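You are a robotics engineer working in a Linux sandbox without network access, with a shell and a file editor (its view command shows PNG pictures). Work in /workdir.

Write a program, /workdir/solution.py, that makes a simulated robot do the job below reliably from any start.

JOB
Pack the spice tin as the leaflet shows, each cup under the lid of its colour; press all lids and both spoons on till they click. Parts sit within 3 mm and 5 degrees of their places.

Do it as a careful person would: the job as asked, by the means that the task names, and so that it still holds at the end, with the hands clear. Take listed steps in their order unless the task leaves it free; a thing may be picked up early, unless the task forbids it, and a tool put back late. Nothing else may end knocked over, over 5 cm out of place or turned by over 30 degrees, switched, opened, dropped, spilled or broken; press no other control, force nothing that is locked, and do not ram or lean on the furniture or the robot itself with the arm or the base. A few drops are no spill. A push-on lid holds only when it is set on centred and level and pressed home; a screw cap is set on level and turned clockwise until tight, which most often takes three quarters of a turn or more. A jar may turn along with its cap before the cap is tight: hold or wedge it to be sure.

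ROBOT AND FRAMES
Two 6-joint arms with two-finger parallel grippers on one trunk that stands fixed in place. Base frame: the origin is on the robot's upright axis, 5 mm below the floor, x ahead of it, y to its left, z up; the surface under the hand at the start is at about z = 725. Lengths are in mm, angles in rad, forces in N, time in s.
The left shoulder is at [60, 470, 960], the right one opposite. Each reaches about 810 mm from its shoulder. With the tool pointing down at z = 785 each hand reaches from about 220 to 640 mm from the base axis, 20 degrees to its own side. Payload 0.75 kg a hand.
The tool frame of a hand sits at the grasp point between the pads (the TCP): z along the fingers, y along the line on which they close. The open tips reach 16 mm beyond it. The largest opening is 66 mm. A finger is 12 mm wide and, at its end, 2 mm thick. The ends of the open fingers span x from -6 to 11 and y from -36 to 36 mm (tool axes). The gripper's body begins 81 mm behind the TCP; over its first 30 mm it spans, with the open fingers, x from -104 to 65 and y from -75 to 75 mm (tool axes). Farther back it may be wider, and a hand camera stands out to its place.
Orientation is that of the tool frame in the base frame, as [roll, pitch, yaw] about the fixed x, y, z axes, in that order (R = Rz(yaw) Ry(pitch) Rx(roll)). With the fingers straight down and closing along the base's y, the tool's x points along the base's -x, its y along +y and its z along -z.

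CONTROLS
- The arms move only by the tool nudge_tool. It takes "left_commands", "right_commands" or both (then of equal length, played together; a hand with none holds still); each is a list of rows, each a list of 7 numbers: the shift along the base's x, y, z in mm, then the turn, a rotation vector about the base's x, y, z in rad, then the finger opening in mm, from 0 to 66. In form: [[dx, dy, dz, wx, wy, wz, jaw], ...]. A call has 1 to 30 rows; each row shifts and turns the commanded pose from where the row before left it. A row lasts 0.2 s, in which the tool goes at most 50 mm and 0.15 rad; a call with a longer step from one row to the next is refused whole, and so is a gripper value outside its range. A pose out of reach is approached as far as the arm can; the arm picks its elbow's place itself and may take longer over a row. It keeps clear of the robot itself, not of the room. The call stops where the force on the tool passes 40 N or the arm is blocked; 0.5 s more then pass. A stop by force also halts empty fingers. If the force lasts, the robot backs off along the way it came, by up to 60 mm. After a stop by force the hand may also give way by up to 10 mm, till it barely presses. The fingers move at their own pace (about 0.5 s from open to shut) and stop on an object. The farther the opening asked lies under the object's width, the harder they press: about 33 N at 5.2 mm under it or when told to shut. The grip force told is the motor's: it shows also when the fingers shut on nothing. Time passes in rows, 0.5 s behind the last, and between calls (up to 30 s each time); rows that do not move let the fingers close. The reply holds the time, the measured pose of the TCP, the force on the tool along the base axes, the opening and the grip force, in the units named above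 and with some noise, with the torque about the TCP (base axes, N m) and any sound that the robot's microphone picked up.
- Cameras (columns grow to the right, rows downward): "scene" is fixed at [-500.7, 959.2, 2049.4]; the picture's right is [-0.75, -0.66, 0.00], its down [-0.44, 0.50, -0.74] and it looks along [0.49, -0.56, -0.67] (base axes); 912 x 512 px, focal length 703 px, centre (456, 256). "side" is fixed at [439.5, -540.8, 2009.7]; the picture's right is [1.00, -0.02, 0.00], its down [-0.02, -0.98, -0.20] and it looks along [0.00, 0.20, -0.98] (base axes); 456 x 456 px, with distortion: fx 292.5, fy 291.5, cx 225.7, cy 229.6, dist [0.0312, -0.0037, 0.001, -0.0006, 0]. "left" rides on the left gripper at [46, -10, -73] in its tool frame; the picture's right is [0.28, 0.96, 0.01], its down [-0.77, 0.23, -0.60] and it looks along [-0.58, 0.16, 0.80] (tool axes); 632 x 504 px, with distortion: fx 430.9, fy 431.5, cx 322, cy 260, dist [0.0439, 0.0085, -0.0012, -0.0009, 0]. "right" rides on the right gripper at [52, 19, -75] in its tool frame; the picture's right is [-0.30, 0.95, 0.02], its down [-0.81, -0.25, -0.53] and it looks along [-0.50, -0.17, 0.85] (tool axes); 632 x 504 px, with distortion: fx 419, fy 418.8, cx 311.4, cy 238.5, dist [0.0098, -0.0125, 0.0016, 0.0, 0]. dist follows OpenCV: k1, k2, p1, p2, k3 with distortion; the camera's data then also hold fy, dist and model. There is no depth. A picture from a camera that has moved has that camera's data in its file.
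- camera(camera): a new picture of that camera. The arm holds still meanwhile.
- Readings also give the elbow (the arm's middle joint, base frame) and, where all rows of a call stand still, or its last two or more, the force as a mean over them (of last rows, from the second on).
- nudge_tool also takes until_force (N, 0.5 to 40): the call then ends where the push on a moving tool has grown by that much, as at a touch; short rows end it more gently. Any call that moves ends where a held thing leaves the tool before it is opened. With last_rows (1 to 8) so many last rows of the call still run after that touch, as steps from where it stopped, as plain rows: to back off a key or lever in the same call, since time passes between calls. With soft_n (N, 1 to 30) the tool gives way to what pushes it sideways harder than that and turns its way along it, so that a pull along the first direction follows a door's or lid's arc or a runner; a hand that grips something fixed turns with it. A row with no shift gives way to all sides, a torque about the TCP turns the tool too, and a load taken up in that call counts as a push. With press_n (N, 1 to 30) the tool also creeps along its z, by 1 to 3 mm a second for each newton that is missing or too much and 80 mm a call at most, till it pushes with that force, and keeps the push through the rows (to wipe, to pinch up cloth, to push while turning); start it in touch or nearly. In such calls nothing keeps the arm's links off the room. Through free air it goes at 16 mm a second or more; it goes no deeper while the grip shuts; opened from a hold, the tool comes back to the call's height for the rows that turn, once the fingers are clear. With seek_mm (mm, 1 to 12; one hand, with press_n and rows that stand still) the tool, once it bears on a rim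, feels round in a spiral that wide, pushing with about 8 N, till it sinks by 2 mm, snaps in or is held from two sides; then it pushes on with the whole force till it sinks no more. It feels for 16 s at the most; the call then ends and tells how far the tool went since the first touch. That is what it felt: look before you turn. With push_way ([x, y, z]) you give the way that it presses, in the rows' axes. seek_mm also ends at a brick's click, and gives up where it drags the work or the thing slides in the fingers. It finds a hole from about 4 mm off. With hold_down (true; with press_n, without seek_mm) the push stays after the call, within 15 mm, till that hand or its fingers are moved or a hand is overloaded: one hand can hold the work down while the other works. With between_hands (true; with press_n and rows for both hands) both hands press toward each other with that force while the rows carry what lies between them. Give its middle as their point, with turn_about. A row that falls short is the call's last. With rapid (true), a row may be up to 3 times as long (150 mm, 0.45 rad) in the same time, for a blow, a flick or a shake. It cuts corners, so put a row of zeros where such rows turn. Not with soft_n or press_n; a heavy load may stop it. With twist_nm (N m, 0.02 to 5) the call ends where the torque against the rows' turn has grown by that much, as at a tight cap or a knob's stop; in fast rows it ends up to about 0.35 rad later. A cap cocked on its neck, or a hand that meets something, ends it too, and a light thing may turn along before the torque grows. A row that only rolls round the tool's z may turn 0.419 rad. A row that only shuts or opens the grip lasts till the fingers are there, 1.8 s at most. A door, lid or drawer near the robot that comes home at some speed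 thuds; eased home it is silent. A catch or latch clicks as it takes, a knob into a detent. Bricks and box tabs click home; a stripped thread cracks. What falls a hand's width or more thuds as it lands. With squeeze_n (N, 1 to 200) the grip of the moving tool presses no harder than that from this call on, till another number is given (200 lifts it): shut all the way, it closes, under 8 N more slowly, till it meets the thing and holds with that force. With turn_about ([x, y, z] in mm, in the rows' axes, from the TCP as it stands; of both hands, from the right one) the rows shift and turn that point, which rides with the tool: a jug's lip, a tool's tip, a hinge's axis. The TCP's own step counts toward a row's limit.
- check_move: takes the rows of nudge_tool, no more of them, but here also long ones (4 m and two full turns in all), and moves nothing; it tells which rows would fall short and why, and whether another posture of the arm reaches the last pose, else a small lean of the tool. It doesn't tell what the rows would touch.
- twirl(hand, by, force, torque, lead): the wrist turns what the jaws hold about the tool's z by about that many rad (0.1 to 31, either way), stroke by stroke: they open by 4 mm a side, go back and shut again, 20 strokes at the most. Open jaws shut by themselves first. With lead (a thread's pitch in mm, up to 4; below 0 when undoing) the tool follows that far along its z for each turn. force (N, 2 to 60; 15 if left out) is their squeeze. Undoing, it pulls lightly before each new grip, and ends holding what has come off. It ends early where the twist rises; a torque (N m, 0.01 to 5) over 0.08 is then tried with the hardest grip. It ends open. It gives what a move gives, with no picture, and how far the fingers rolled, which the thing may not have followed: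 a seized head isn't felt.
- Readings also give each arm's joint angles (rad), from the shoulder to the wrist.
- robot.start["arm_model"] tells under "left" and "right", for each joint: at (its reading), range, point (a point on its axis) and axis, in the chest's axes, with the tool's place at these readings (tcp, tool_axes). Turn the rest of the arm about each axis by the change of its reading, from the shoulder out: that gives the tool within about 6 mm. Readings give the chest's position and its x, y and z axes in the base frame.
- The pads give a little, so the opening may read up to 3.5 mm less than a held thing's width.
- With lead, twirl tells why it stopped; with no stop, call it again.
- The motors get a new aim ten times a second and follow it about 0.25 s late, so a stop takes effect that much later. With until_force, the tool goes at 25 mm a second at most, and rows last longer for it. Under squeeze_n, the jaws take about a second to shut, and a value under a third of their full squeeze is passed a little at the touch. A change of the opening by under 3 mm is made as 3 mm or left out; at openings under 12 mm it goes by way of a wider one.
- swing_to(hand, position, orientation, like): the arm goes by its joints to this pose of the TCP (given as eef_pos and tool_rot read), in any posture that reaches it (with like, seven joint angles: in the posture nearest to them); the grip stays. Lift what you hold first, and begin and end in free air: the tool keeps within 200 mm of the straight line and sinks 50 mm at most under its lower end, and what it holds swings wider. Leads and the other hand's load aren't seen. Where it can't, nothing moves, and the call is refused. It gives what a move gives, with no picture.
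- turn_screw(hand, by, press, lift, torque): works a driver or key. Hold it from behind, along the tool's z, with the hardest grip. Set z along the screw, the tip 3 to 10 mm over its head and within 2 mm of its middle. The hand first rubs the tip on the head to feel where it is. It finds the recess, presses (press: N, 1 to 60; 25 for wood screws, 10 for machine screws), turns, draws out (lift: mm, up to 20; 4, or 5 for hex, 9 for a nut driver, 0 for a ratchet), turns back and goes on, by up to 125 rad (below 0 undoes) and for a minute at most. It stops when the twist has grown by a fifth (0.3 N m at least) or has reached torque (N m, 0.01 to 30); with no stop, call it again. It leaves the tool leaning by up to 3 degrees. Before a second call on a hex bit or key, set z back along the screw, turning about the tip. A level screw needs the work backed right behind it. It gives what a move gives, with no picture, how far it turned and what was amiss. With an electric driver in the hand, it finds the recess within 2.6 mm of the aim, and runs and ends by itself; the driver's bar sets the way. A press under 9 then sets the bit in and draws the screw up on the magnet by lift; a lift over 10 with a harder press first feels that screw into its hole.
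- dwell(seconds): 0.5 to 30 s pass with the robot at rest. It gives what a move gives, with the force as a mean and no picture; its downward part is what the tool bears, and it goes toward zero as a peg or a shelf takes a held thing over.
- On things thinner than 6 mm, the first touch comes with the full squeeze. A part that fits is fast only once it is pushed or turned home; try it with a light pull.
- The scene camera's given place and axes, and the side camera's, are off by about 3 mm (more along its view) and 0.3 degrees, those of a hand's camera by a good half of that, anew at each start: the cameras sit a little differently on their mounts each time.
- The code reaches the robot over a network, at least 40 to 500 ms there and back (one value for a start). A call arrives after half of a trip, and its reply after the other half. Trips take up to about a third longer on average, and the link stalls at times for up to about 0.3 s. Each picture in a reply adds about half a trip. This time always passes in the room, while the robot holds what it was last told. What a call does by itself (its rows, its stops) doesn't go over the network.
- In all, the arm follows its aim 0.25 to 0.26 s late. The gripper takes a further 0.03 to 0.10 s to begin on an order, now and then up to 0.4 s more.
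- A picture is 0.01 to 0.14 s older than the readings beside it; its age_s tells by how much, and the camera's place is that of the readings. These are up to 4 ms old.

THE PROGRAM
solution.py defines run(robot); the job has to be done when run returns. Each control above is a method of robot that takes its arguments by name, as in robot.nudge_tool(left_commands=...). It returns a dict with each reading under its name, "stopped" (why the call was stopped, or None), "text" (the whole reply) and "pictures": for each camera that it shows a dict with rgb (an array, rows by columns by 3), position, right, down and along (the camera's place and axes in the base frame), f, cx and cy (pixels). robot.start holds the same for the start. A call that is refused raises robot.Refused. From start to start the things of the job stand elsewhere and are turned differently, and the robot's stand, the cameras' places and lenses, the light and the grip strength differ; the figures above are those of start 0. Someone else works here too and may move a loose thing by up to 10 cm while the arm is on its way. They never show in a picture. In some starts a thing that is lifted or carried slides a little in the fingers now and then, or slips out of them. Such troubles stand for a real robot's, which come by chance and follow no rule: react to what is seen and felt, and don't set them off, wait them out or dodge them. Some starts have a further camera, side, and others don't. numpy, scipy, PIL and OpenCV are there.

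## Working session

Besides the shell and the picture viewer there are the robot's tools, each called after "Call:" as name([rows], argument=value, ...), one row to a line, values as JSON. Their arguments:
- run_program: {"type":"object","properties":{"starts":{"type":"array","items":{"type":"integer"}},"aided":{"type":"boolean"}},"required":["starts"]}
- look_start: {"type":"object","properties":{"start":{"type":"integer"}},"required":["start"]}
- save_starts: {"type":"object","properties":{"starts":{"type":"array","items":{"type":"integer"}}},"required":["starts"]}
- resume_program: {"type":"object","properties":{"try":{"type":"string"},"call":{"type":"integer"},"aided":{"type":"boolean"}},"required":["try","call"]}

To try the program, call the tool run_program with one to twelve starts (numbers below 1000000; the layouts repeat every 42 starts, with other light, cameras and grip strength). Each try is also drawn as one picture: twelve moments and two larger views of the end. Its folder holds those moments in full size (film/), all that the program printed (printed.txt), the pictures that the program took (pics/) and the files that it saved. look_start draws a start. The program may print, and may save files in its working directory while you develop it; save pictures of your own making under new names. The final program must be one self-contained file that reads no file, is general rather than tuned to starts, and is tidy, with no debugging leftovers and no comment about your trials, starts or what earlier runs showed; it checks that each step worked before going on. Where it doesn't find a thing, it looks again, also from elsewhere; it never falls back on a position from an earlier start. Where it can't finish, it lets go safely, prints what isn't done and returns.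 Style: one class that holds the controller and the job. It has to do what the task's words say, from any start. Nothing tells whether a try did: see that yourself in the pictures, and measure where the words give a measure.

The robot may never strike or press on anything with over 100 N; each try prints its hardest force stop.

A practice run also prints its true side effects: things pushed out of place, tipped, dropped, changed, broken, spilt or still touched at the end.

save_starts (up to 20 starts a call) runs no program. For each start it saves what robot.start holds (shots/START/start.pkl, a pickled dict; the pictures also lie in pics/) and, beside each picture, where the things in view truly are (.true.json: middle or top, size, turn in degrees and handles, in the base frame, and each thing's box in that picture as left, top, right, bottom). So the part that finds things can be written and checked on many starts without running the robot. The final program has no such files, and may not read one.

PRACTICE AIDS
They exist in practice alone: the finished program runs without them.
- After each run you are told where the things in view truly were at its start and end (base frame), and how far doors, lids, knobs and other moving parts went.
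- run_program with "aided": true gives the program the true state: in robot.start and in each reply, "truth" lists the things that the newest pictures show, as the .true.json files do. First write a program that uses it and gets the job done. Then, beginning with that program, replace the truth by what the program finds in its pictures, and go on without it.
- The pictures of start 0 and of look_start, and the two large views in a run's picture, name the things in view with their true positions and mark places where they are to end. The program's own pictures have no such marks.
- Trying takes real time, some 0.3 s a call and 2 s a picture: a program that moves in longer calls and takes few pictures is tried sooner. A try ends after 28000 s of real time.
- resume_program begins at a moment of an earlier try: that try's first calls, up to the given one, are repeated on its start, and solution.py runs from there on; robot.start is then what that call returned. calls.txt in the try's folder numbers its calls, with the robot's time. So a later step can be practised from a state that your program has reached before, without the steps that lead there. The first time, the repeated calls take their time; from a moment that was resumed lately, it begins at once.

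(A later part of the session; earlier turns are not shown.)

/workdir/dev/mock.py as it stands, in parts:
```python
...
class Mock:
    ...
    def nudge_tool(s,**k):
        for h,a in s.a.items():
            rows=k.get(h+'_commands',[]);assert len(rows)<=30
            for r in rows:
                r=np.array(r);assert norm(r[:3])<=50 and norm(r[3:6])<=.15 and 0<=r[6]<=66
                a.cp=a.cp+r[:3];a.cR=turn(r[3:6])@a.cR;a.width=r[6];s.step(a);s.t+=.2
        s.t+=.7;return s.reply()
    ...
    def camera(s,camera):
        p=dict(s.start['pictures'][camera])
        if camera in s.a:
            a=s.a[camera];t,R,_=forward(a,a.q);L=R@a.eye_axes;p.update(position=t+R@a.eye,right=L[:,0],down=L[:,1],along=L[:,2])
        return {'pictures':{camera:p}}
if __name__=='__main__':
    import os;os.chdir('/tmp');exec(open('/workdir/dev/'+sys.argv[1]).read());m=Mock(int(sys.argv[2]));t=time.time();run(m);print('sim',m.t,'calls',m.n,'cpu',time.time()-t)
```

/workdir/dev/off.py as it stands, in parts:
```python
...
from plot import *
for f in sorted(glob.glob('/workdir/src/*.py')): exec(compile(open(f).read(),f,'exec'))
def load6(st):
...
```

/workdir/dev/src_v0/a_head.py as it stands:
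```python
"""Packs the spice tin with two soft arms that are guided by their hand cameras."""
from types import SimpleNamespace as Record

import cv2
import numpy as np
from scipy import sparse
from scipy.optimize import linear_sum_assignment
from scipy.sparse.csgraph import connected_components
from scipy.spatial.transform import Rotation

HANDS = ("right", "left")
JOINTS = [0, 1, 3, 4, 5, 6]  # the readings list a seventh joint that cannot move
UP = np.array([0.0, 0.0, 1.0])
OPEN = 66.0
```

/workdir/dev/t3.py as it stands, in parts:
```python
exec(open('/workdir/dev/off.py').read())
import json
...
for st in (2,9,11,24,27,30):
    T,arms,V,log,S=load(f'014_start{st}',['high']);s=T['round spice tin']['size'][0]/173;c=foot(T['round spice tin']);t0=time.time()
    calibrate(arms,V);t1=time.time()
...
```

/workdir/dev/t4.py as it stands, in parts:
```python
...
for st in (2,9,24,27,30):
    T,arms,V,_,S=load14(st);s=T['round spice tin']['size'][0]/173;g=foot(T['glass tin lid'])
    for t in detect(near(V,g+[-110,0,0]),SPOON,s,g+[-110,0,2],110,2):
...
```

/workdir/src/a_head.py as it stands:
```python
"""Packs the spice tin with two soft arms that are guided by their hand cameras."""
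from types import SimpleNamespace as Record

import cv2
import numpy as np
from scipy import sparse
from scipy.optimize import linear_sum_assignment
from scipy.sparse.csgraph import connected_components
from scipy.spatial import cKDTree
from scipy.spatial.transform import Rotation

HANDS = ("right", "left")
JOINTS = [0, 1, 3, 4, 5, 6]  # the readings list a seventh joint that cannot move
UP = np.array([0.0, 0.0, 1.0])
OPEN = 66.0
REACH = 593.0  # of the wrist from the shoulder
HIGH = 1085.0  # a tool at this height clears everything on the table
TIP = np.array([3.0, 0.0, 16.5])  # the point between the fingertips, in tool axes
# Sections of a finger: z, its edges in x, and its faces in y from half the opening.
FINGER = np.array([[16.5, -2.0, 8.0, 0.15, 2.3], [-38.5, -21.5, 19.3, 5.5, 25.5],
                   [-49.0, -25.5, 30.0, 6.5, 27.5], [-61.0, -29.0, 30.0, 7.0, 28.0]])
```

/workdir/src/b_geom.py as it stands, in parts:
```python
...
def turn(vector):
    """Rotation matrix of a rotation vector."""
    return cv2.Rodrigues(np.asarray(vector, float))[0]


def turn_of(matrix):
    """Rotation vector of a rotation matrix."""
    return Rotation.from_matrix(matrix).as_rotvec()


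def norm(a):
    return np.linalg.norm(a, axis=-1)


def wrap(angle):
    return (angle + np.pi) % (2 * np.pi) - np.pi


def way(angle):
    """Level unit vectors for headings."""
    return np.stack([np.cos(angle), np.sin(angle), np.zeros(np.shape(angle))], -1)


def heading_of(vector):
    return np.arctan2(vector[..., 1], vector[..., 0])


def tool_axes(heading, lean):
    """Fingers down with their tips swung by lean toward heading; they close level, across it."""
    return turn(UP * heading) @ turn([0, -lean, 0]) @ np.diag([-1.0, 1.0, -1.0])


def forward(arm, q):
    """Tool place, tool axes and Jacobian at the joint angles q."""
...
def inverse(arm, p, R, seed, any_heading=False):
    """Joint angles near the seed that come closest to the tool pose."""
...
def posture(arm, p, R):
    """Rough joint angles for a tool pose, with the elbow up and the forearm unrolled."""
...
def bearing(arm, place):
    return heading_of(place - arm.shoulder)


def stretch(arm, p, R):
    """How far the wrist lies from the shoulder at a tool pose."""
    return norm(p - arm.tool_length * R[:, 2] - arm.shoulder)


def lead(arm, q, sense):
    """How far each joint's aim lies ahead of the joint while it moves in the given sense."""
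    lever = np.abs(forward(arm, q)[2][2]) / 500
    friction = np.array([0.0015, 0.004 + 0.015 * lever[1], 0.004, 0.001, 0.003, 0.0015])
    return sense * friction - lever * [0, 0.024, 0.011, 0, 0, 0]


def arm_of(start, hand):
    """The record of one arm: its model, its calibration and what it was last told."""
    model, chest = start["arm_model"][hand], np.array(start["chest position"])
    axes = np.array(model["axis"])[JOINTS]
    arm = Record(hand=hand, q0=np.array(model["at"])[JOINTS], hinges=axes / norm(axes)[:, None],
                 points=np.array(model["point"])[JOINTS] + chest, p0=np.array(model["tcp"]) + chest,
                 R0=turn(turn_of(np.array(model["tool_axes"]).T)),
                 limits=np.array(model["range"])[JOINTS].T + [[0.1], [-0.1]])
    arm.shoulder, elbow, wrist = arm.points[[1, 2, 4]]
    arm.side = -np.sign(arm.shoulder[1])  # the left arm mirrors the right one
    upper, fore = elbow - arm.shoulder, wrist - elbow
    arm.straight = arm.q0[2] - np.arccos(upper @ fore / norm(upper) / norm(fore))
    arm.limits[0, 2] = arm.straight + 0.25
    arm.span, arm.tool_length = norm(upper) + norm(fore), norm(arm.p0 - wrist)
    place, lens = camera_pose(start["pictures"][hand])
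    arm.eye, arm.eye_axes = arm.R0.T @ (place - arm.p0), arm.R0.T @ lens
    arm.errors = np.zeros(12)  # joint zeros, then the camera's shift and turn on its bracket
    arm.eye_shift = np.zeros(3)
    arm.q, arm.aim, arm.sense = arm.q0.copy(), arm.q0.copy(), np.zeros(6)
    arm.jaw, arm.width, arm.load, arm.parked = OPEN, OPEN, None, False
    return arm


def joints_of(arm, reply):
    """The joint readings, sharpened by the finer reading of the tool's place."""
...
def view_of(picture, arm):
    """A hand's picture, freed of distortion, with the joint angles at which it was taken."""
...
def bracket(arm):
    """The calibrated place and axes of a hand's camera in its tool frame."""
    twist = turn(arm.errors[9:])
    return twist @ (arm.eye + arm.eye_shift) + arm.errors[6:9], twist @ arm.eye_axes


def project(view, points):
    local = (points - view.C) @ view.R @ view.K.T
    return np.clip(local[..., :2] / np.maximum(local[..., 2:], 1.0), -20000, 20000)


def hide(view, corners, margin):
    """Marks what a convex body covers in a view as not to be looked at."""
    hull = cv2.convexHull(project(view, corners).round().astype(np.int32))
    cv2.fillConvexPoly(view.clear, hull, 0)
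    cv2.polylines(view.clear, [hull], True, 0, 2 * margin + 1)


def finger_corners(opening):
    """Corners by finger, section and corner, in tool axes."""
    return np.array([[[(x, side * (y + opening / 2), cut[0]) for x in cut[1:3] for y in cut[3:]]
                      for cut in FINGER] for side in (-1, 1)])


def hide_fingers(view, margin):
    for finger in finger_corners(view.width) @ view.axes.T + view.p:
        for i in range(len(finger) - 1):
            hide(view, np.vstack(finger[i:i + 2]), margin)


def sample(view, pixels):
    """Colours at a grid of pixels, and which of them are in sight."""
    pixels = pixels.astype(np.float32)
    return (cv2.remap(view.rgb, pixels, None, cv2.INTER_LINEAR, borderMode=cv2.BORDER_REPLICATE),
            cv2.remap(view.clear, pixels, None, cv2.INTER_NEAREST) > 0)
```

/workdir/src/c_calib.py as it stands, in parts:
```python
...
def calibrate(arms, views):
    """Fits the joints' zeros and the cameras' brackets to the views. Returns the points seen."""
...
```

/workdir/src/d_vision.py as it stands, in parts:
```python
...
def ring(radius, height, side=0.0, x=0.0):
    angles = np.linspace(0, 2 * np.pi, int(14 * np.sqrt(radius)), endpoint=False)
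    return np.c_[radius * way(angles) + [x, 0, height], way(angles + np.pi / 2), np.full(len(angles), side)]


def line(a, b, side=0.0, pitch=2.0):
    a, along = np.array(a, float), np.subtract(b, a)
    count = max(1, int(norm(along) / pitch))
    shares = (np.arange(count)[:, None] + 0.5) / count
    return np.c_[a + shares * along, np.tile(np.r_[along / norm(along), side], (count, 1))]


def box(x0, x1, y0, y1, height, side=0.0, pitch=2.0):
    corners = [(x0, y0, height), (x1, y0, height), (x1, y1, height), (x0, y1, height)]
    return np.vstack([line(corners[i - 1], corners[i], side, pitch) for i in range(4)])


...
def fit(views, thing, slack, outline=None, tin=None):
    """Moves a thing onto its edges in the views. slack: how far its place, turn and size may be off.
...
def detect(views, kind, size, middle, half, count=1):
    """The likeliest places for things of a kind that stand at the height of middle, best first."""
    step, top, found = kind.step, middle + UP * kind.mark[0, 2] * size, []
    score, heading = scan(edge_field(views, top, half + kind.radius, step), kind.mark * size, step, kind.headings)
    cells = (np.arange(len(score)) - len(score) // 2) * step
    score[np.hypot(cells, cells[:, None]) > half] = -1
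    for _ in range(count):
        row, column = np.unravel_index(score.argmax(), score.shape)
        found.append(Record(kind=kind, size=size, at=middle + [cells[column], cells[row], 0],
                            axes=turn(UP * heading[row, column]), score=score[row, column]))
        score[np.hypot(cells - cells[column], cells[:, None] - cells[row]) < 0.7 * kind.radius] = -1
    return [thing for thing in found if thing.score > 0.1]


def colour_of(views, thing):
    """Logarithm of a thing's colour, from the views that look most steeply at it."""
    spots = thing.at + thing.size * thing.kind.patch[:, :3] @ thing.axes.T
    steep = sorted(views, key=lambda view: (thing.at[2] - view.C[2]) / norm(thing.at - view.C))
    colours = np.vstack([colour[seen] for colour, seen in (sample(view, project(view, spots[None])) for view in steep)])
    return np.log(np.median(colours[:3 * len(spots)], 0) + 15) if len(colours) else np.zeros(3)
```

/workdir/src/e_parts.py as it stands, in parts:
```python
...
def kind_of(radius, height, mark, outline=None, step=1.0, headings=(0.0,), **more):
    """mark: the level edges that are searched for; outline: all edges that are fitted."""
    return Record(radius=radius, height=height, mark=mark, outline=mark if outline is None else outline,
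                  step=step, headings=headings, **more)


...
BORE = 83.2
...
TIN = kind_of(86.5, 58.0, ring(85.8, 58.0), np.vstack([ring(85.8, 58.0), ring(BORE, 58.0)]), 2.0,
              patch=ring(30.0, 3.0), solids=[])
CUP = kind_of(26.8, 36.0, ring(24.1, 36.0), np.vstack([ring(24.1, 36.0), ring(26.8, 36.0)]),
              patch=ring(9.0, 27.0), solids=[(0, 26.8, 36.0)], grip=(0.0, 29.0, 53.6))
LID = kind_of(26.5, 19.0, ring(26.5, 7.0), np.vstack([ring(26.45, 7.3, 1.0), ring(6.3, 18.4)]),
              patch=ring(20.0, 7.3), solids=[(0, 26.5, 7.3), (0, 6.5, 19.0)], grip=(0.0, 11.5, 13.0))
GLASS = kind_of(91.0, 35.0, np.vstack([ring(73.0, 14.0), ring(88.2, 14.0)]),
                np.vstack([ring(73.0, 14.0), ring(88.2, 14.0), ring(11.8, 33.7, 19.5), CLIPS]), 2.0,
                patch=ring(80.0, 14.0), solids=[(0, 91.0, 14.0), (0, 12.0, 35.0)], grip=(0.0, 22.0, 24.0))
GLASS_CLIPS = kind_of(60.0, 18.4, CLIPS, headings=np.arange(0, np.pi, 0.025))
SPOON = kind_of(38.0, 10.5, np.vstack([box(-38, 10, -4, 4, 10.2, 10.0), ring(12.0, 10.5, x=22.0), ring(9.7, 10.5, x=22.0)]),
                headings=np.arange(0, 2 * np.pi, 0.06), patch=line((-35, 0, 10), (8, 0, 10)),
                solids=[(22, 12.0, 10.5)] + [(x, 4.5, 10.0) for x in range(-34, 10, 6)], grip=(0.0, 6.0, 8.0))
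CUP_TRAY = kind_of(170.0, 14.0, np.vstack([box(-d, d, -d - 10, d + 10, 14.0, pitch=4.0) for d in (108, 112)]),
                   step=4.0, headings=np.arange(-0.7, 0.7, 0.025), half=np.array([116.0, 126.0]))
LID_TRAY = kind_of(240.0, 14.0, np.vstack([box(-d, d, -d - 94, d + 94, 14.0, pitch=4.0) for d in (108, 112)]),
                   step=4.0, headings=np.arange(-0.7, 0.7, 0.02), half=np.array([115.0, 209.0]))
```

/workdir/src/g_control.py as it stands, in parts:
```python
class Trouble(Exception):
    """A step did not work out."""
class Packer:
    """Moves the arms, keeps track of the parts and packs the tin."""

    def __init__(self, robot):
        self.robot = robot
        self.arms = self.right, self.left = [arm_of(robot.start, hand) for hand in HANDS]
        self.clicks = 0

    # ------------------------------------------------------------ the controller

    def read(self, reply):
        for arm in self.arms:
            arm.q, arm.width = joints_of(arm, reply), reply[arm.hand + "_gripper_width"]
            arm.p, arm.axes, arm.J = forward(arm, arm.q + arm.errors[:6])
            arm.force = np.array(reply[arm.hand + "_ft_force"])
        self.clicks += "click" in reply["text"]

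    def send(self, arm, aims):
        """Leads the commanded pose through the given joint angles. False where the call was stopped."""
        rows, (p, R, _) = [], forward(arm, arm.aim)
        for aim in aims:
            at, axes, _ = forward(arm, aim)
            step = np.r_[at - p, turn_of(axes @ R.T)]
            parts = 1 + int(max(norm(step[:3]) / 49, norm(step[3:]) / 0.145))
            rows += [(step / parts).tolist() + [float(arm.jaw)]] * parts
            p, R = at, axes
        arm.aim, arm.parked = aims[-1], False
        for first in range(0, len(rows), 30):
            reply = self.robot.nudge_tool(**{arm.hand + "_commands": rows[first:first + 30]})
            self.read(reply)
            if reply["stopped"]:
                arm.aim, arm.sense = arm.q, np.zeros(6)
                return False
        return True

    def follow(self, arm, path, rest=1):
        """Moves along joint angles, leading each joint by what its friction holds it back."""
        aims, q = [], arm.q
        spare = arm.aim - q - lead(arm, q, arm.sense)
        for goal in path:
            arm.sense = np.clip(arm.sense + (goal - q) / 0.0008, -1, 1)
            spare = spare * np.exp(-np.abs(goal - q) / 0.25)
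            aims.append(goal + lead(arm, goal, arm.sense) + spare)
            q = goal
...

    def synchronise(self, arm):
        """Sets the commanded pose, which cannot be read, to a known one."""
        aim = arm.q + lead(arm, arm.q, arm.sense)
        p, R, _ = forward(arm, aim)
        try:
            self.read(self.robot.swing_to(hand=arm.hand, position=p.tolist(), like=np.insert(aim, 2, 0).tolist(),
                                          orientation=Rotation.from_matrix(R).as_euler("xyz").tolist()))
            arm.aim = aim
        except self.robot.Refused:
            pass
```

View /workdir/v/a.png

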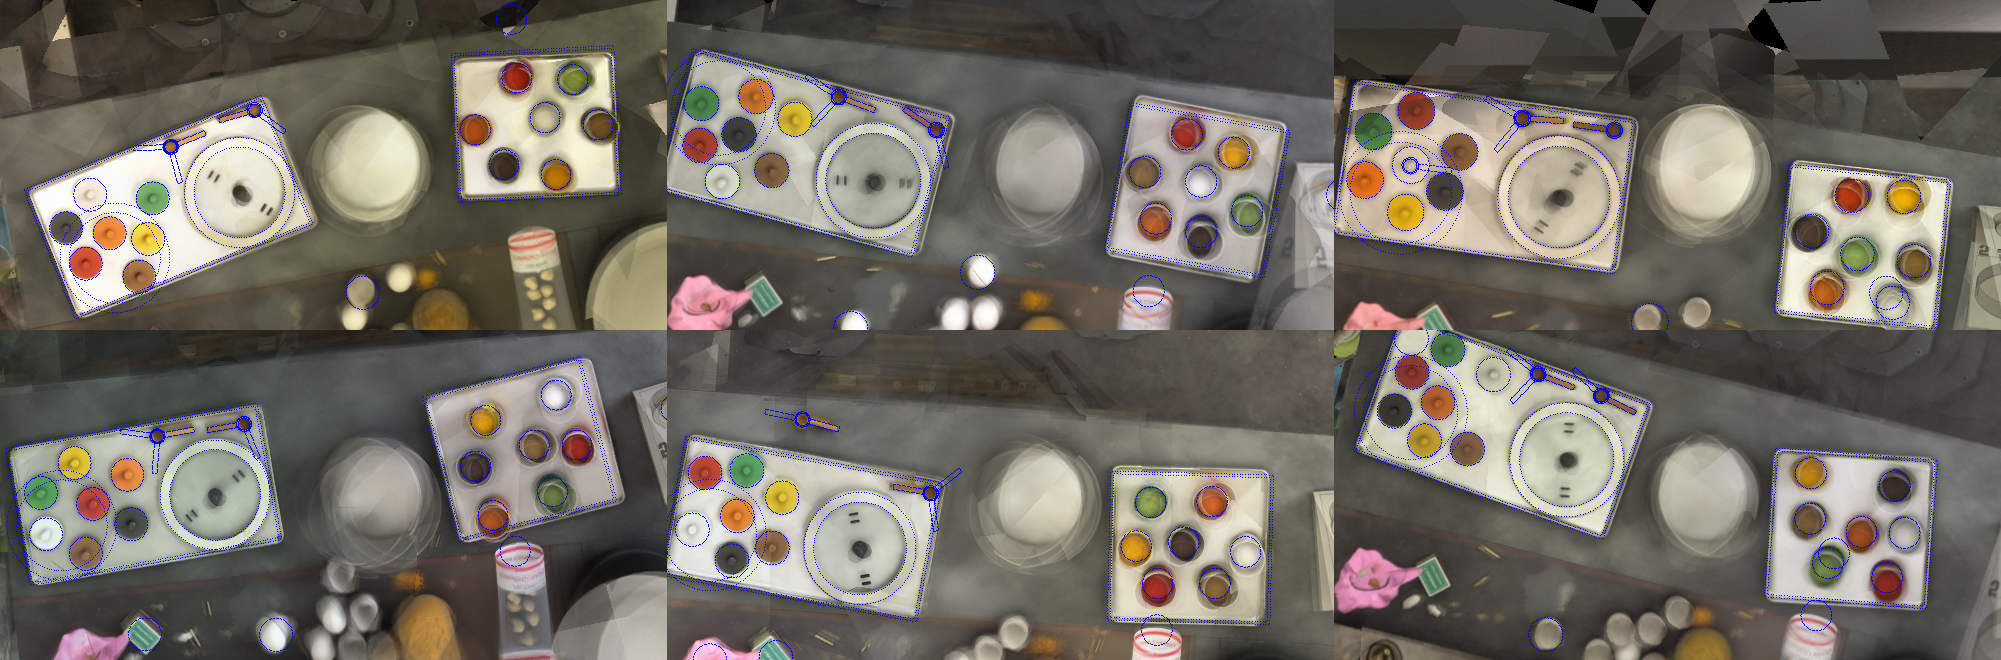

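```bash
cd /workdir && python - <<'E'
s=open('src/e_parts.py').read()
a=s.index('SPOON = ');b=s.index('CUP_TRAY')
s=s[:a]+'''SPOON = kind_of(60.0, 10.5, np.vstack([box(-60, -12, -4, 4, 10.2, 10.0), ring(12.0, 10.5), ring(9.7, 10.5)]),
                headings=np.arange(0, 2 * np.pi, 0.04), patch=line((-57, 0, 10), (-14, 0, 10)),
                solids=[(0, 12.0, 10.5)] + [(x, 4.5, 10.0) for x in range(-56, -12, 6)], grip=(-22.0, 6.0, 8.0))
'''+s[b:]+'''
# The leaflet's order: the middle, then counter-clockwise from under a clip.
COLOURS = ("white", "yellow", "black", "red", "green", "orange", "brown")
CUP.colours = np.log(15.0 + np.array([(222, 217, 203), (209, 144, 14), (66, 51, 42), (158, 43, 27),
                                      (123, 141, 72), (174, 82, 30), (125, 93, 53)]))
LID.colours = np.log(15.0 + np.array([(219, 216, 199), (216, 183, 51), (74, 72, 66), (174, 68, 48),
                                      (85, 143, 82), (215, 122, 49), (141, 104, 70)]))
TRAY_FLOOR = 4.0
TIN_FLOOR = 3.0
LID_SEAT = 32.0  # a closed lid's foot above its cup's
GLASS_SEAT = 50.0  # the closed glass lid's foot above the tin's
SPOON_SEAT = 12.0  # a clipped spoon's foot above the glass lid's
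'''
open('src/e_parts.py','w').write(s)
s=open('src/d_vision.py').read()
s=s.replace('< 0.7 * kind.radius] = -1','< 20 * step] = -1')
s=s.replace('''def colour_of(''','''def nearest_views(views, thing, count=10):
    """The views that show most of a thing from closest by."""
    spots = thing.at + thing.size * thing.kind.mark[None, ::4, :3] @ thing.axes.T
    return sorted(views, key=lambda view: -sample(view, project(view, spots))[1].mean() ** 2 / norm(view.C - thing.at))[:count]


def colour_of(''')
s+='''

def sort_by_colour(things, colours):
    """For each of the given colours, the thing that has it, whatever the light."""
    seen, chosen = np.array([thing.colour for thing in things]), np.arange(len(colours))
    for _ in range(2):
        apart = norm(colours[:, None] - colours.mean(0) - seen + seen[chosen].mean(0))
        chosen = linear_sum_assignment(apart ** 2 - [thing.score for thing in things])[1]
    return [things[i] for i in chosen]
'''
open('src/d_vision.py','w').write(s)
s=open('src/b_geom.py').read()
s=s.replace('''    return norm(p - arm.tool_length * R[:, 2] - arm.shoulder)
''','''    return norm(p - arm.tool_length * R[..., 2] - arm.shoulder)


def in_reach(arm, p, R):
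    """A tool place, drawn toward the shoulder as far as the arm needs."""
    for _ in range(200):
        if stretch(arm, p, R) > REACH:
            p = p - 2 * way(bearing(arm, p))
    return p


def gaze(arm, spot, height, swing, lean):
    """A tool pose at a given height whose camera has the spot in sight, beside the fingers."""
    axes = tool_axes(bearing(arm, spot) + swing * arm.side, lean)
    ray, eye = axes @ arm.eye_axes @ [0, -0.2, 1], axes @ arm.eye
    place = spot + ray * (height + eye[2] - spot[2]) / ray[2] - eye
    place[0] = max(place[0], 260)
    return in_reach(arm, place, axes), axes
''')
s=s.replace('''def hide_fingers(''','''def hand_points(opening):
    """Points on the fingers and on the gripper's body, in tool axes."""
    corners = finger_corners(opening)
    corners = np.concatenate([corners, corners[:, :, 1::2].mean(2, keepdims=True)], 2)
    shares = np.linspace(0, 1, 14)[:, None, None, None] ** 1.3
    fingers = corners[:, 0] + shares * (corners[:, 1] - corners[:, 0])
    body = [(x, y * half, z) for x, half, z in ((70, 38, -55), (38, 80, -65), (0, 80, -65), (-38, 80, -65), (-108, 40, -70))
            for y in (-1, -0.5, 0, 0.5, 1)]
    return np.vstack([fingers.reshape(-1, 3), corners[:, 2:].reshape(-1, 3), body])


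def hide_fingers(''')
s=s.replace("    arm.eye_shift = np.zeros(3)\n","").replace("twist @ (arm.eye + arm.eye_shift)","twist @ arm.eye")
open('src/b_geom.py','w').write(s)
s=open('src/g_control.py').read()
s=s[:s.index('    def __init__')]+'''    def __init__(self, robot):
        self.robot = robot
        self.arms = self.right, self.left = [arm_of(robot.start, hand) for hand in HANDS]
        self.views, self.parts, self.trays, self.clicks = [], [], [], 0
        self.read(robot.start)

    # ------------------------------------------------------------ the controller

    def read(self, reply):
        for arm in self.arms:
            arm.q, arm.width = joints_of(arm, reply), reply[arm.hand + "_gripper_width"]
            arm.p, arm.axes, arm.J = forward(arm, arm.q + arm.errors[:6])
            arm.force = np.array(reply[arm.hand + "_ft_force"])
        self.clicks += "click" in reply["text"]

    def send(self, arm, aims):
        """Leads the commanded pose through the given joint angles."""
        rows, (p, R, _) = [], forward(arm, arm.aim)
        for aim in aims:
            at, axes, _ = forward(arm, aim)
            step = np.r_[at - p, turn_of(axes @ R.T)]
            parts = 1 + int(max(norm(step[:3]) / 49, norm(step[3:]) / 0.145))
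            rows += [(step / parts).tolist() + [float(arm.jaw)]] * parts
            p, R = at, axes
        arm.aim, arm.parked = aims[-1], False
        for first in range(0, len(rows), 30):
            reply = self.robot.nudge_tool(**{arm.hand + "_commands": rows[first:first + 30]})
            self.read(reply)
            if reply["stopped"]:
                arm.aim, arm.sense = arm.q, np.zeros(6)
                raise Trouble(f"the {arm.hand} arm was stopped: {reply['stopped']}")

    def follow(self, arm, path, rest=1):
        """Moves along joint angles, leading each joint by what its friction holds it back."""
        aims, q = [], arm.q
        spare = arm.aim - q - lead(arm, q, arm.sense)
        for goal in path:
            arm.sense = np.clip(arm.sense + (goal - q) / 0.0008, -1, 1)
            spare = spare * np.exp(-np.abs(goal - q) / 0.25)
            aims.append(goal + lead(arm, goal, arm.sense) + spare)
            q = goal
        self.send(arm, aims + aims[-1:] * rest)

    def move(self, arm, *legs, rest=1):
        """Goes in straight lines through legs of place, axes and millimetres a row."""
        path, q = [], arm.q + arm.errors[:6]
        for place, axes, pace in legs:
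            p, R, _ = forward(arm, q)
            goal = inverse(arm, place, axes, q if norm(place - p) + 200 * norm(turn_of(axes @ R.T)) < 120
                           else posture(arm, place, axes))
            count = 1 + int(max(norm(place - p), 300 * np.abs(goal - q)[3:].max()) / pace)
            for share in np.arange(1, count) / count:
                tilt = turn(share * np.cross(R[:, 2], axes[:, 2])) @ R
                path.append(inverse(arm, p + share * (place - p), tilt, q + share * (goal - q), any_heading=True))
            path.append(goal)
            q = goal
        self.follow(arm, [q - arm.errors[:6] for q in path], rest)
        if norm(arm.p - place) > 30:
            raise Trouble(f"the {arm.hand} arm fell short")

    def set_jaws(self, arm, opening):
        rows = 2 + int(abs(opening - arm.width) / 25)
        arm.jaw = min(opening, OPEN)
        self.send(arm, [arm.aim] * rows)

    def guide(self, arm, point, goal, axes, tolerance, tries=4):
        """Brings a point that rides with the tool down to a goal, correcting what the soft joints leave."""
        for _ in range(tries):
            at = arm.p + arm.axes @ point
            if norm((at - goal)[:2]) < tolerance and at[2] < goal[2] + 1.2:
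                break
            R = axes if norm(turn_of(axes @ arm.axes.T)) > 0.012 else arm.axes
            target = np.r_[goal[:2], np.clip(at[2] - 0.5, goal[2] - 2, goal[2])]
            self.move(arm, (target - R @ point, R, np.clip(norm(target - at) / 4, 3, 12)))
        return arm.p + arm.axes @ point - goal

    def rise(self, arm, height):
        """Lifts the tool, slowly and straight at first."""
        self.move(arm, (arm.p + UP * 12, arm.axes, 4), (in_reach(arm, arm.p + UP * height, arm.axes), arm.axes, 20))

    def travel(self, arm, place, axes):
        """Goes to a pose over the top of the work, with the other arm out of the way."""
        self.park(self.arms[arm is self.right])
        level, pace = HIGH if arm.parked else self.table + 150, 32 if arm.load else 45
        legs = [(in_reach(arm, p * [1, 1, 0] + UP * level, R), R, pace)
                for p, R in ((arm.p, arm.axes), (place, axes)) if p[2] < level - 10]
        self.move(arm, *legs, (in_reach(arm, place, axes), axes, pace))

    def park(self, arm):
        if not arm.parked:
            heading = 0.45 * arm.side
            self.move(arm, (in_reach(arm, arm.p * [1, 1, 0] + UP * HIGH, arm.axes), arm.axes, 45),
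                      (arm.shoulder * [1, 1, 0] + 300 * way(heading) + UP * HIGH, tool_axes(heading, 0), 45))
            arm.parked = True

'''+s[s.index('    def synchronise'):]
open('src/g_control.py','w').write(s)
E
cat > src/h_see.py <<'E'

    # ------------------------------------------------------------ seeing

    def look(self, arm):
        view = view_of(self.robot.camera(camera=arm.hand)["pictures"][arm.hand], arm)
        hide_fingers(view, 8)
        return view

    def sweep(self, arm, gazes):
        """Takes a picture for each spot, height, swing and lean."""
        views = []
        for spot, height, swing, lean in gazes:
            self.travel(arm, *gaze(arm, np.r_[spot[:2], self.table], height, swing, lean))
            views.append(self.look(arm))
        return views

    def floor(self, place):
        """The height of the table or the tray at a place."""
        return self.table + TRAY_FLOOR * any(self.outside(tray, place) < 0 for tray in self.trays)

    @staticmethod
    def outside(tray, places):
        return (np.abs((places - tray.at) @ tray.axes)[..., :2] - tray.kind.half * tray.size).max(-1)

    def search(self, views, kind, middle, half, count, rough=False):
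        """Things of a kind that stand at about the height of middle, with their edges fitted."""
        found = detect(views, kind, self.size, middle, half, count)
        for thing in found:
            near = nearest_views(views, thing)
            if kind is GLASS:
                thing.axes = (detect(near, GLASS_CLIPS, self.size, thing.at, 3) + [thing])[0].axes
            slack = [1.5, 1.5, 2.5 if rough else 1, 0, 0, 0.02, 0.012 if rough else 0.002]
            thing.support, thing.seen = fit(near, thing, slack, tin=self.tin if self.in_tin(thing) else None)
            thing.colour, thing.packed = colour_of(near, thing), False
        return [thing for thing in found if thing.support + thing.score > 0.9 and thing.seen > 0.25]

    def in_tin(self, thing):
        return thing.kind in (CUP, LID) and norm((thing.at - self.tin.at)[:2]) < BORE * self.size

    def find_tin_and_trays(self, side):
        """Looks over the whole table from high up."""
        for arm in self.arms:
            self.views += self.sweep(arm, [((x, -arm.side * y), HIGH, side * swing, lean) for x, y, swing, lean in (
                (400, 470, -0.6, -0.3), (560, 450, 0.5, -0.1), (560, 270, -0.8, 0.0), (380, 280, 0.9, -0.3),
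                (370, 80, -0.5, -0.2), (540, 60, 0.4, 0.1), (450, -120, -0.3, 0.15))])
        calibrate(self.arms, self.views)
        tins = [tin for z in range(696, 745, 8) for size in np.arange(0.9, 1.11, 0.025)
                for tin in detect(self.views, TIN, size, np.array([450.0, -70.0, z]), 320)]
        self.tin = max(tins, key=lambda tin: tin.score, default=None)
        if not tins or self.tin.score < 0.4:
            raise Trouble("the tin was not found")
        fit(nearest_views(self.views, self.tin), self.tin, [2, 2, 4, 0, 0, 0, 0.02], TIN.mark)
        self.table, self.size = self.tin.at[2], self.tin.size
        self.trays = (detect(self.views, CUP_TRAY, 1.0, self.tin.at + [0, -250, 0], 200)
                      + detect(self.views, LID_TRAY, self.size, self.tin.at + [0, 330, 0], 220))
        if len(self.trays) < 2:
            raise Trouble("the trays were not found")

    def find_parts(self, side):
        """Looks at the work from closer by, calibrates the arms on it and names the parts."""
        tin, cups, lids = self.tin.at, self.trays[0].at, self.trays[1].at + 90 * self.trays[1].axes[:, 1]
        for arm, own, other in ((self.left, lids, tin), (self.right, cups, (tin + lids) / 2)):
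            self.views += self.sweep(arm, [(spot, self.table + height, side * swing, lean) for spot, height, swing, lean in (
                (other, 230, 0.3, 0.45), (tin, 150, -0.2, 0.5), (tin, 190, 0.8, 0.1), ((tin + own) / 2, 170, -1.1, 0.0),
                ((tin + own) / 2, 200, 1.3, -0.25), (own, 150, 0.0, 0.3), (own, 170, -0.7, -0.25), (own, 200, 0.7, -0.1))])
        points = calibrate(self.arms, self.views)
        fit(nearest_views(self.views, self.tin), self.tin, [3, 3, 3, 0, 0, 0, 0.01], TIN.mark)
        self.table = self.tin.at[2]
        cups, lids, glass, spoons = [
            self.search(self.views, kind, np.r_[self.trays[kind is not CUP].at[:2], self.table + TRAY_FLOOR], half, count, True)
            for kind, half, count in ((CUP, 260, 9), (LID, 330, 9), (GLASS, 240, 1), (SPOON, 330, 2))]
        if min(len(cups), len(lids)) < 7 or len(glass + spoons) < 3:
            raise Trouble(f"only {len(cups)} cups, {len(lids + glass)} lids and {len(spoons)} spoons were found")
        self.cups, self.lids = sort_by_colour(cups, CUP.colours), sort_by_colour(lids, LID.colours)
        self.glass, self.spoons = glass[0], spoons
        self.parts = self.cups + self.lids + glass + spoons
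        self.size = np.median([thing.size for thing in self.cups + self.lids + glass * 7])
        names = [f"{colour} {what}" for what in ("cup", "lid") for colour in COLOURS]
        for thing, name in zip(self.parts + [self.tin], names + ["glass lid", "first spoon", "second spoon", "tin"]):
            thing.name, thing.size, thing.packed = name, self.size, thing is self.tin
            fit(nearest_views(self.views, thing), thing, [0.7, 0.7, 0.7, 0, 0, 0.005, 0])
        self.table = self.tin.at[2]
        apart = np.min([self.outside(tray, points) for tray in self.trays] + [norm((points - tin)[:, :2]) - 100], 0)
        tall = points[:, 2] > self.table + np.where(apart > 0, 15, 80)
        self.clutter = cKDTree(points[tall & (points[:, 2] < HIGH - 50)])

    def survey(self):
        self.table = 720.0
        for arm in self.arms:
            self.park(arm)
            self.synchronise(arm)
        for step in (self.find_tin_and_trays, self.find_parts):
            try:
                step(1)
            except Trouble:
                step(-0.6)

    def locate(self, views, thing, half):
        """Finds a thing again within half of where it is thought to be. True if it is there."""
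        others = [other for other in self.parts if other is not thing and other.kind is thing.kind]
        for found in self.search(views, thing.kind, thing.at, half, 1 + int(half / 15)):
            if all(norm(other.at - found.at) > 20 for other in others):
                thing.at, thing.axes = found.at, found.axes
                return True
        return False

    def see_load(self, arm):
        """Measures how the load sits in the fingers. Returns the view, with the load masked out."""
        view, thing = self.look(arm), arm.load
        for slack in (1.0, 3.5):
            thing.at, thing.axes = view.p + view.axes @ arm.hold, view.axes @ arm.hold_axes
            support, _ = fit([view], thing, slack * np.array([1.5, 1.5, 1.5, 0.025, 0.025, 0.015, 0]))
            if support > 0.55:
                arm.hold, arm.hold_axes = view.axes.T @ (thing.at - view.p), view.axes.T @ thing.axes
                break
        else:
            raise Trouble(f"the {thing.name} is not seen in the fingers")
        if thing.kind is not GLASS:
            edges = thing.size * thing.kind.outline[:, :3]
            hide(view, thing.at + np.vstack([edges, edges * [1, 1, 0]]) @ thing.axes.T, 4)
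        return view
E
cat > src/i_plan.py <<'E'

    # ------------------------------------------------------------ planning

    def clearance(self, points, ignore):
        """How far each point is from the tin, the parts, the table and the robot's own stand."""
        def beside(across, above):
            return np.hypot(np.maximum(across, 0), np.maximum(above, 0)) + np.minimum(np.maximum(across, above), 0)

        z, middle = points[..., 2], points.reshape(-1, 3).mean(0)
        wall = np.abs(norm(points[..., :2] - self.tin.at[:2]) - (BORE + TIN.radius) / 2 * self.size) - 1.6
        gap = np.minimum(beside(wall, z - self.tin.at[2] - TIN.height * self.size), z - self.table + 1)
        gap = np.minimum(gap, beside(points[..., 0] - STAND[0], np.abs(z - STAND[1]) - STAND[2]))
        for thing in self.parts:
            if thing is not ignore and norm((thing.at - middle)[:2]) < thing.kind.radius + 100:
                for x, radius, top in self.size * np.array(thing.kind.solids):
                    at = thing.at + x * thing.axes[:, 0]
                    gap = np.minimum(gap, beside(norm(points[..., :2] - at[:2]) - radius, z - at[2] - top))
        return gap

    def pose_costs(self, arm, tips, axes, opening, ignore):
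        """How awkward it is to have the fingertips at these places with these axes."""
        p = tips - axes @ TIP
        wrist = p - arm.tool_length * axes[..., 2] - arm.shoulder
        far = np.maximum(norm(wrist), norm(wrist + UP * 35))
        swing = np.abs(wrap(heading_of(axes[..., 1]) - np.pi / 2 - heading_of(wrist)))
        lean = np.arccos(-np.clip(axes[..., 2, 2], -1, 1))
        pitch = (np.arctan2(-axes[..., 2, 2], (axes[..., 2] * way(heading_of(wrist))).sum(-1))
                 - np.arccos(np.minimum(norm(wrist) / arm.span, 1)) + np.arcsin(wrist[..., 2] / norm(wrist)))
        cost = (4 * lean ** 2 + 300 * np.maximum(lean - 0.5, 0) ** 2 + 0.15 * swing ** 2
                + (np.maximum(far - 560, 0) / 35) ** 2 + 30 * np.maximum(0.35 - pitch, 0))
        fine = (far < REACH) & (swing < 2.6)
        if fine.any():
            points = p[fine][:, None] + hand_points(opening) @ axes[fine].transpose(0, 2, 1)
            gap = np.minimum(self.clearance(points, ignore).min(1),
                             np.maximum(self.clutter.query(points[:, -45:], distance_upper_bound=50)[0].min(1) / 6, 1))
            cost[fine] += 0.35 * np.maximum(4.5 - gap, 0) ** 2 + 20 * np.maximum(-gap, 0)
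        return np.where(fine, cost, np.inf)

    def grip_point(self, kind, site, axes, shift):
        """Where the fingertips hold a thing at a site, shifted along their heading."""
        return (site.at + self.size * (kind.grip[0] * site.axes[:, 0] + kind.grip[1] * UP)
                + shift * np.cross(axes[..., 1], UP))

    def grip_costs(self, arm, thing, site):
        """The grips on a thing at a site, by heading, lean and shift: their axes, shifts and costs."""
        turns = np.arange(0, 2 * np.pi, np.pi if thing.kind is SPOON else np.pi / 18)
        headings = np.array([turn(UP * (heading_of(site.axes[:, 0]) + angle)) for angle in turns])
        shifts = np.array([0.0, -2.0, 2.0] if thing.kind is CUP else [0.0])
        axes = np.repeat((headings[:, None] @ LEANS)[:, :, None], len(shifts), 2)
        tips = self.grip_point(thing.kind, site, axes, shifts[:, None])
        opening = thing.kind.grip[2] * self.size + (3 if site.packed else 7)
        return axes, shifts, self.pose_costs(arm, tips, axes, opening, thing) + 0.1 * np.abs(shifts)

    @staticmethod
    def best_carry(arm, thing, site, taking, leaving):
        """The cheapest way to take a thing by one of some grips and to leave it at a site by the same."""
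        total = taking[2][:, None] + leaving[2]
        if thing.kind in (GLASS, SPOON):
            total[~np.eye(len(total), dtype=bool)] = np.inf
        take, leave, lean, shift = np.unravel_index(total.argmin(), total.shape)
        return Record(cost=total.min(), arm=arm, site=site, take=taking[0][take, lean, shift],
                      leave=leaving[0][leave, lean, shift], shift=taking[1][shift])

    def free_spots(self, radius, ignore):
        """Level places on the table or a tray with nothing within radius."""
        corners = [tray.at + tray.axes[:, :2] @ (tray.kind.half * tray.size * [x, y])
                   for tray in self.trays for x in (-1, 1) for y in (-1, 1)]
        sides = ConvexHull(np.array(corners)[:, :2]).equations
        spots = np.mgrid[200:720:5, -600:600:5, self.table:self.table + 1].reshape(3, -1).T
        rims = np.min([self.outside(tray, spots) for tray in self.trays], 0)
        spots[:, 2] += TRAY_FLOOR * (rims < 0)
        free = ((spots[:, :2] @ sides[:, :2].T + sides[:, 2]).max(1) < 15 - 0.8 * radius) & (np.abs(rims + 6) > radius + 8)
        for thing in self.parts + [self.tin]:
            if thing is not ignore and not (thing.packed and ignore is self.tin):
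                for x, reach, _ in self.size * np.array(thing.kind.solids):
                    free &= norm((spots - thing.at - x * thing.axes[:, 0])[:, :2]) > radius + reach
        return spots[free]

    def resting_sites(self, thing, arms):
        """A few free sites for a thing that are handy for the given arms."""
        spots, sites = self.free_spots(min(thing.kind.radius, 32 if thing.kind is SPOON else 99) * self.size + 8, thing), []
        for _ in range(3):
            if len(spots):
                far = np.max([norm((spots - arm.shoulder)[:, :2]) for arm in arms], 0)
                spot = spots[np.argmin(np.maximum(far, 520) + 0.05 * norm(spots - thing.at))]
                spots = spots[norm(spots - spot) > 35]
                for heading in np.arange(0, 2 * np.pi, np.pi / 12 if thing.kind in (GLASS, SPOON) else 7):
                    sites.append(Record(at=spot - thing.kind.grip[0] * way(heading), axes=turn(UP * heading), packed=False))
        return sites

    def plan(self, thing, goals):
        """The next carry that brings a thing to one of its goals, straight or by way of a resting site."""
        taking = {arm.hand: self.grip_costs(arm, thing, thing) for arm in self.arms}
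        leaving = {arm.hand: [self.grip_costs(arm, thing, goal) for goal in goals] for arm in self.arms}
        carries = [self.best_carry(arm, thing, goal, taking[arm.hand], grips)
                   for arm in self.arms for goal, grips in zip(goals, leaving[arm.hand])]
        for first, second in product(self.arms, repeat=2):
            least = taking[first.hand][2].min() + min(grips[2].min() for grips in leaving[second.hand]) + DETOUR
            if least < min(carry.cost for carry in carries):
                for site in self.resting_sites(thing, (first, second)):
                    carry = self.best_carry(first, thing, site, taking[first.hand], self.grip_costs(first, thing, site))
                    onward = self.grip_costs(second, thing, site)
                    carry.cost += DETOUR + min(self.best_carry(second, thing, None, onward, grips).cost
                                               for grips in leaving[second.hand])
                    carries.append(carry)
        return min(carries, key=lambda carry: carry.cost)
E
python - <<'E'
import re
s=open('/workdir/src/a_head.py').read()
s=s.replace('from types import SimpleNamespace as Record\n','from itertools import product\n').replace('import cKDTree','import ConvexHull, cKDTree')
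s=s.replace('TIP = ','''STAND = (182.0, 815.0, 28.0)  # the robot's own plate: its front edge, middle height and half thickness
DETOUR = 4.0  # what setting a part down on its way costs, in the planner's measure of awkwardness
TIP = ''')
s+='''

class Record:
    """A bundle of named values."""

    def __init__(self, **values):
        self.__dict__.update(values)
'''
open('/workdir/src/a_head.py','w').write(s)
s=open('/workdir/src/e_parts.py').read()
s=s.replace('solids=[])','solids=[(0, 86.5, 58.0)])')+'LEANS = np.array([tool_axes(0, lean) for lean in np.arange(-0.42, 0.85, 0.06)])\n'
open('/workdir/src/e_parts.py','w').write(s)
E
```

```text
(no output)
```

```bash
cd /workdir && cat > src/j_skills.py <<'E'

    # ------------------------------------------------------------ handling the parts

    def inspect(self, arm, tips, axes):
        """A view from a short way back along the fingers."""
        arm.jaw = OPEN
        self.travel(arm, tips - axes @ [-5, 0, 85], axes)
        return self.look(arm)

    def take(self, thing, carry):
        arm, axes, kind, expected = carry.arm, carry.take, thing.kind, Record(at=thing.at, axes=thing.axes)
        view = self.inspect(arm, self.grip_point(kind, thing, axes, carry.shift), axes)
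        if not self.locate([view], thing, 12):
            raise Trouble(f"the {thing.name} is not where it was")
        if kind in (GLASS, SPOON):
            change = heading_of((thing.axes @ expected.axes.T)[:, 0])
            if kind is GLASS and abs(change) > np.pi / 2:
                thing.axes, change = turn(UP * np.pi) @ thing.axes, wrap(change + np.pi)
            if abs(change) > 0.15:
                raise Trouble(f"the {thing.name} has turned")
            axes = turn(UP * change) @ axes
        tips, width = self.grip_point(kind, thing, axes, carry.shift), kind.grip[2] * self.size
        above = tips + UP * ((kind.height - kind.grip[1]) * self.size + 5)
        arm.jaw = min(width + (5 if thing.packed else 10), OPEN)
        self.move(arm, (above + UP * 25 - axes @ TIP, axes, 20), (above + UP * 8 - axes @ TIP, axes, 8))
        self.guide(arm, TIP, above, axes, 1.2)
        if self.guide(arm, TIP, tips, axes, 1.2, 3)[2] > 2.5:
            raise Trouble(f"the fingers did not get down beside the {thing.name}")
        self.set_jaws(arm, 0)
        if not -6 < arm.width - width < 2.5:
            raise Trouble(f"the fingers missed the {thing.name}")
        arm.load, thing.packed = thing, False
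        arm.hold_axes = axes.T @ thing.axes
        arm.hold = arm.axes.T @ (thing.at - arm.p) * [1, 0, 1]
        self.rise(arm, 50)

    def hold_pose(self, arm, site, axes):
        """The tool's axes, near the given ones, at which its load stands as at the site."""
        level = site.axes @ arm.hold_axes.T
        if arm.load.kind in (CUP, LID):
            level = turn(UP * (heading_of(axes[:, 1]) - heading_of(level[:, 1]))) @ level
        return level

    def see_tin(self, view):
        """Sets the tin, and what is packed, where a close view shows it. False if it is not there."""
        before = self.tin.at
        support, seen = fit([view], self.tin, [1.2, 1.2, 0.3, 0, 0, 0, 0.002])
        shift, self.tin.at, self.tin.size = self.tin.at - before, before, self.size
        print('   tin', shift, round(support, 2), round(seen, 2))
        return support > 0.5

    def hover(self, carry):
        arm, site = carry.arm, carry.site
        top = self.tin.at[2] + TIN.height * self.size + 20 if site.packed else 0
        over = np.r_[site.at[:2], max(top, site.at[2] + 32)]
        self.travel(arm, over - carry.leave @ arm.hold, carry.leave)
        view = self.see_load(arm)
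        self.see_tin(view)
        return self.hold_pose(arm, site, carry.leave)

    def release(self, arm, room):
        thing, arm.load = arm.load, None
        self.set_jaws(arm, thing.kind.grip[2] * self.size + room)
        self.rise(arm, 35)
E
cat > dev/x_dev.py <<'E'
import pickle,time,copy,os
np.set_printoptions(precision=1,suppress=True,linewidth=200)
def _draw(v,t,o,before=None):
    im=(v.rgb*(0.7+0.3*v.clear[...,None])).clip(0,255).astype(np.uint8);P=t.at+t.size*o[:,:3]@t.axes.T
    f=(np.cross(o[:,3:6]@t.axes.T,t.axes[:,2])*(v.C-P)).sum(1)>0
    for u in project(v,P-np.outer(f*o[:,6]*t.size,t.axes[:,2])): cv2.circle(im,tuple((u*8).round().astype(int)),6,(0,255,255),-1,cv2.LINE_AA,3)
    return im
_fit=fit
def fit(views,thing,slack,outline=None,tin=None):
    a=thing.at;r=_fit(views,thing,slack,outline,tin)
    if len(views)==1 and hasattr(views[0],'n'):
        v=views[0];v.k=getattr(v,'k',0)+1;im=_draw(v,thing,thing.kind.outline if outline is None else outline)
        cv2.putText(im,'%d %.2f %.2f %s'%(v.n,*r,thing.at-a),(5,20),0,.6,(255,0,255),2);cv2.imwrite('fit_%03d_%d.jpg'%(v.n,v.k),im[...,::-1])
    return r
class Spy:
    def __init__(s,robot): s.r=robot;s.start=robot.start;s.Refused=robot.Refused;s.n=0;s.T={t['name']:t for t in robot.start.get('truth',[])};s.f=open('trace.txt','w');s.last=robot.start
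    def __getattr__(s,name):
        def call(**k):
            if s.n>1500: raise SystemExit('too many calls')
            r=getattr(s.r,name)(**k);s.n+=1;s.T.update({t['name']:t for t in r.get('truth',[])})
            if 'clock' in r and 'left_eef_pos' in r:
                s.last=r;x={k:v for k,v in r.items() if v and not k.startswith(('left_','right_','chest','clock','text','truth','pictures'))}
                if x: print('  !',s.n,str(x)[:300]);print('  !',s.n,x,file=s.f)
            return r
        return call
class Dev(Packer):
    def look(s,arm):
        v=Packer.look(s,arm);v.n=s.robot.n
        if s.parts:
            w=copy.copy(v);w.rgb=w.rgb.astype(np.uint8);w.arm=None;w.hand=arm.hand;pickle.dump(w.__dict__,open('view_%03d.pkl'%v.n,'wb'))
        return v
    def move(s,arm,*legs,**k):
        try: Packer.move(s,arm,*legs,**k)
        finally: print(s.robot.n,s.robot.last['clock'],arm.hand[0],'goal',legs[-1][0],'miss',arm.p-legs[-1][0],turn_of(arm.axes@legs[-1][1].T)*1e3,'F',arm.force,'w',arm.width,'spare',(arm.aim-arm.q-lead(arm,arm.q,arm.sense))*1e3,file=s.robot.f,flush=True)
    def save(s,tag):
        K=['TIN','CUP','LID','GLASS','SPOON','CUP_TRAY','LID_TRAY']
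        class Pk(pickle.Pickler):
            def persistent_id(_,o):
                if o is Record: return 'Record'
                for k in K:
                    if o is globals()[k]: return k
        Pk(open('state_%d.pkl'%s.robot.n,'wb')).dump({k:v for k,v in s.__dict__.items() if k not in('robot','views')});print('== saved',s.robot.n,tag,'t',s.robot.last['clock'])
    def load(s,run,n):
        class Un(pickle.Unpickler):
            def persistent_load(_,k): return globals()[k]
        s.__dict__.update(Un(open('/workdir/runs/%s/state_%d.pkl'%(run,n),'rb')).load());s.robot.n=n;s.read(s.robot.start)
SP=dict(zip(COLOURS,'salt turmeric mustard chilli cardamom masala cumin'.split()))
def true(P,name):
    T=P.robot.T;c,k=(name.split()+[''])[:2];n='glass tin lid' if c=='glass' else SP[c]+' cup' if k=='cup' else c+' cup lid'
    f=lambda t:np.r_[t['centre'][:2],t['foot_top_z'][0]]
    return (f(T[n])-f(T['round spice tin']),T[n]['tilt']) if n in T else None
E
cat > dev/x_cups.py <<'E'
def run(robot):
    P=Dev(Spy(robot));t=time.time();P.survey();print('size',P.size,'table',P.table,time.time()-t);P.save('survey')
    al=bearing(P.right,P.tin.at)+np.pi
    for i,c in enumerate(P.cups):
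        site=Record(at=P.tin.at+P.size*(UP*TIN_FLOOR+(i>0)*RING*way(al+(i-1)*np.pi/3)),axes=np.eye(3),packed=True)
        carry=P.plan(c,[site]);a=carry.arm;print(c.name,round(carry.cost,1),a.hand,carry.shift,carry.take[:,2],carry.leave[:,2],carry.site is site)
        P.take(c,carry);h=a.hold,a.hold_axes;print('   width',a.width)
        R=P.hover(carry);print('   hold',a.hold-h[0],turn_of(a.hold_axes@h[1].T)*1e3)
        inw=(P.tin.at-site.at)*[.06,.06,0]
        print('  ',P.guide(a,a.hold,site.at+inw+UP*49,R,2),P.guide(a,a.hold,site.at+UP*41,R,.7,6),P.guide(a,a.hold,site.at+UP*8,R,1),P.guide(a,a.hold,site.at+UP*3,R,.7),P.guide(a,a.hold,site.at-UP*4,R,1,1),a.force)
        P.release(a,4);c.at=site.at;c.packed=True
        v=P.inspect(a,site.at+UP*29,carry.leave);print('   seen',P.locate([v],c,8),c.at-site.at,'true',true(P,c.name)[0]-(site.at-P.tin.at),true(P,c.name)[1]);P.see_tin(v)
        P.save(c.name)
E
cat > dev/t5.py <<'E'
exec(open('/workdir/dev/mock.py').read().split("if __name__")[0])
import os;os.chdir('/tmp');exec(open('/workdir/dev/x_dev.py').read())
def offline(st):
    T,arms,V,log,S=load(f'014_start{st}');m=Mock(st);m.start=S;P=Dev(Spy(m))
    for v in V: v.arm=P.arms[HANDS.index(v.arm.hand)]
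    sw=P.sweep
    def sweep(a,g): sw(a,g);return [v for v in V if v.arm is a and (v.tag=='high')==(g[0][1]==HIGH)]
    P.sweep=sweep;t=time.time();P.survey();del P.sweep;print(st,P.size,T['round spice tin']['size'],T['glass tin lid']['size'][0]/182,P.table,time.time()-t,m.t);return P
if __name__=='__main__':
  for st in map(int,sys.argv[1:]):
    P=offline(st);print([round(float(norm((true(P,t.name)[0]-t.at+P.tin.at))),1) for t in P.parts[:15]]);os.chdir(f'/workdir/runs/014_start{st}');P.robot.n=0;P.save('x');os.chdir('/tmp')
E
python dev/t5.py 2 24
```

```text
Traceback (most recent call last):
  File "/workdir/dev/t5.py", line 1, in <module>
    exec(open('/workdir/dev/mock.py').read().split("if __name__")[0])
    ~~~~^^^^^^^^^^^^^^^^^^^^^^^^^^^^^^^^^^^^^^^^^^^^^^^^^^^^^^^^^^^^^
  File "<string>", line 1, in <module>
  File "<string>", line 5, in <module>
  File "/workdir/src/h_see.py", line 4
    def look(self, arm):
IndentationError: unexpected indent
```

```bash
cd /workdir && python - <<'E'
s=open('dev/off.py').read()
s=s.replace("for f in sorted(glob.glob('/workdir/src/*.py')): exec(compile(open(f).read(),f,'exec'))","_s=''.join(open(f).read() for f in sorted(glob.glob('/workdir/src/*.py')));open('/tmp/all.py','w').write(_s);exec(compile(_s,'/tmp/all.py','exec'))")
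open('dev/off.py','w').write(s)
E
python dev/t5.py 2 24 & python dev/t5.py 11 27; wait
```

```text
11 1.040569010003853 [180.0, 180.0, 60.0] 1.0384615384615385 724.692376482808 73.19831156730652 117.00000000000098
[1.5, 1.9, 1.4, 1.2, 1.6, 1.4, 1.7, 2.4, 2.8, 2.4, 2.6, 2.2, 1.9, 1.7, 1.4]
== saved 0 x t 117.00000000000098
27 0.9518462996159957 [164.0, 164.0, 55.0] 0.945054945054945 713.8431294713084 80.39338731765747 118.40000000000099
[3.8, 2.4, 2.2, 2.2, 1.7, 3.0, 3.2, 5.4, 4.3, 4.6, 5.2, 4.7, 4.8, 3.6, 3.2]
== saved 0 x t 118.40000000000099
2 0.932746584986451 [161.0, 161.0, 54.0] 0.9285714285714286 716.5114342890588 77.2006471157074 120.40000000000101
[1.6, 0.9, 1.1, 1.4, 1.3, 0.8, 1.5, 2.6, 2.3, 2.1, 2.6, 2.3, 2.6, 2.5, 1.5]
== saved 0 x t 120.40000000000101
24 0.9299051318916907 [161.0, 161.0, 54.0] 0.9285714285714286 718.3338839258223 85.42919969558716 116.60000000000096
[1.5, 1.3, 0.8, 1.9, 1.2, 0.4, 1.2, 5.4, 5.6, 4.4, 4.8, 5.3, 4.2, 4.6, 3.2]
== saved 0 x t 116.60000000000096
```

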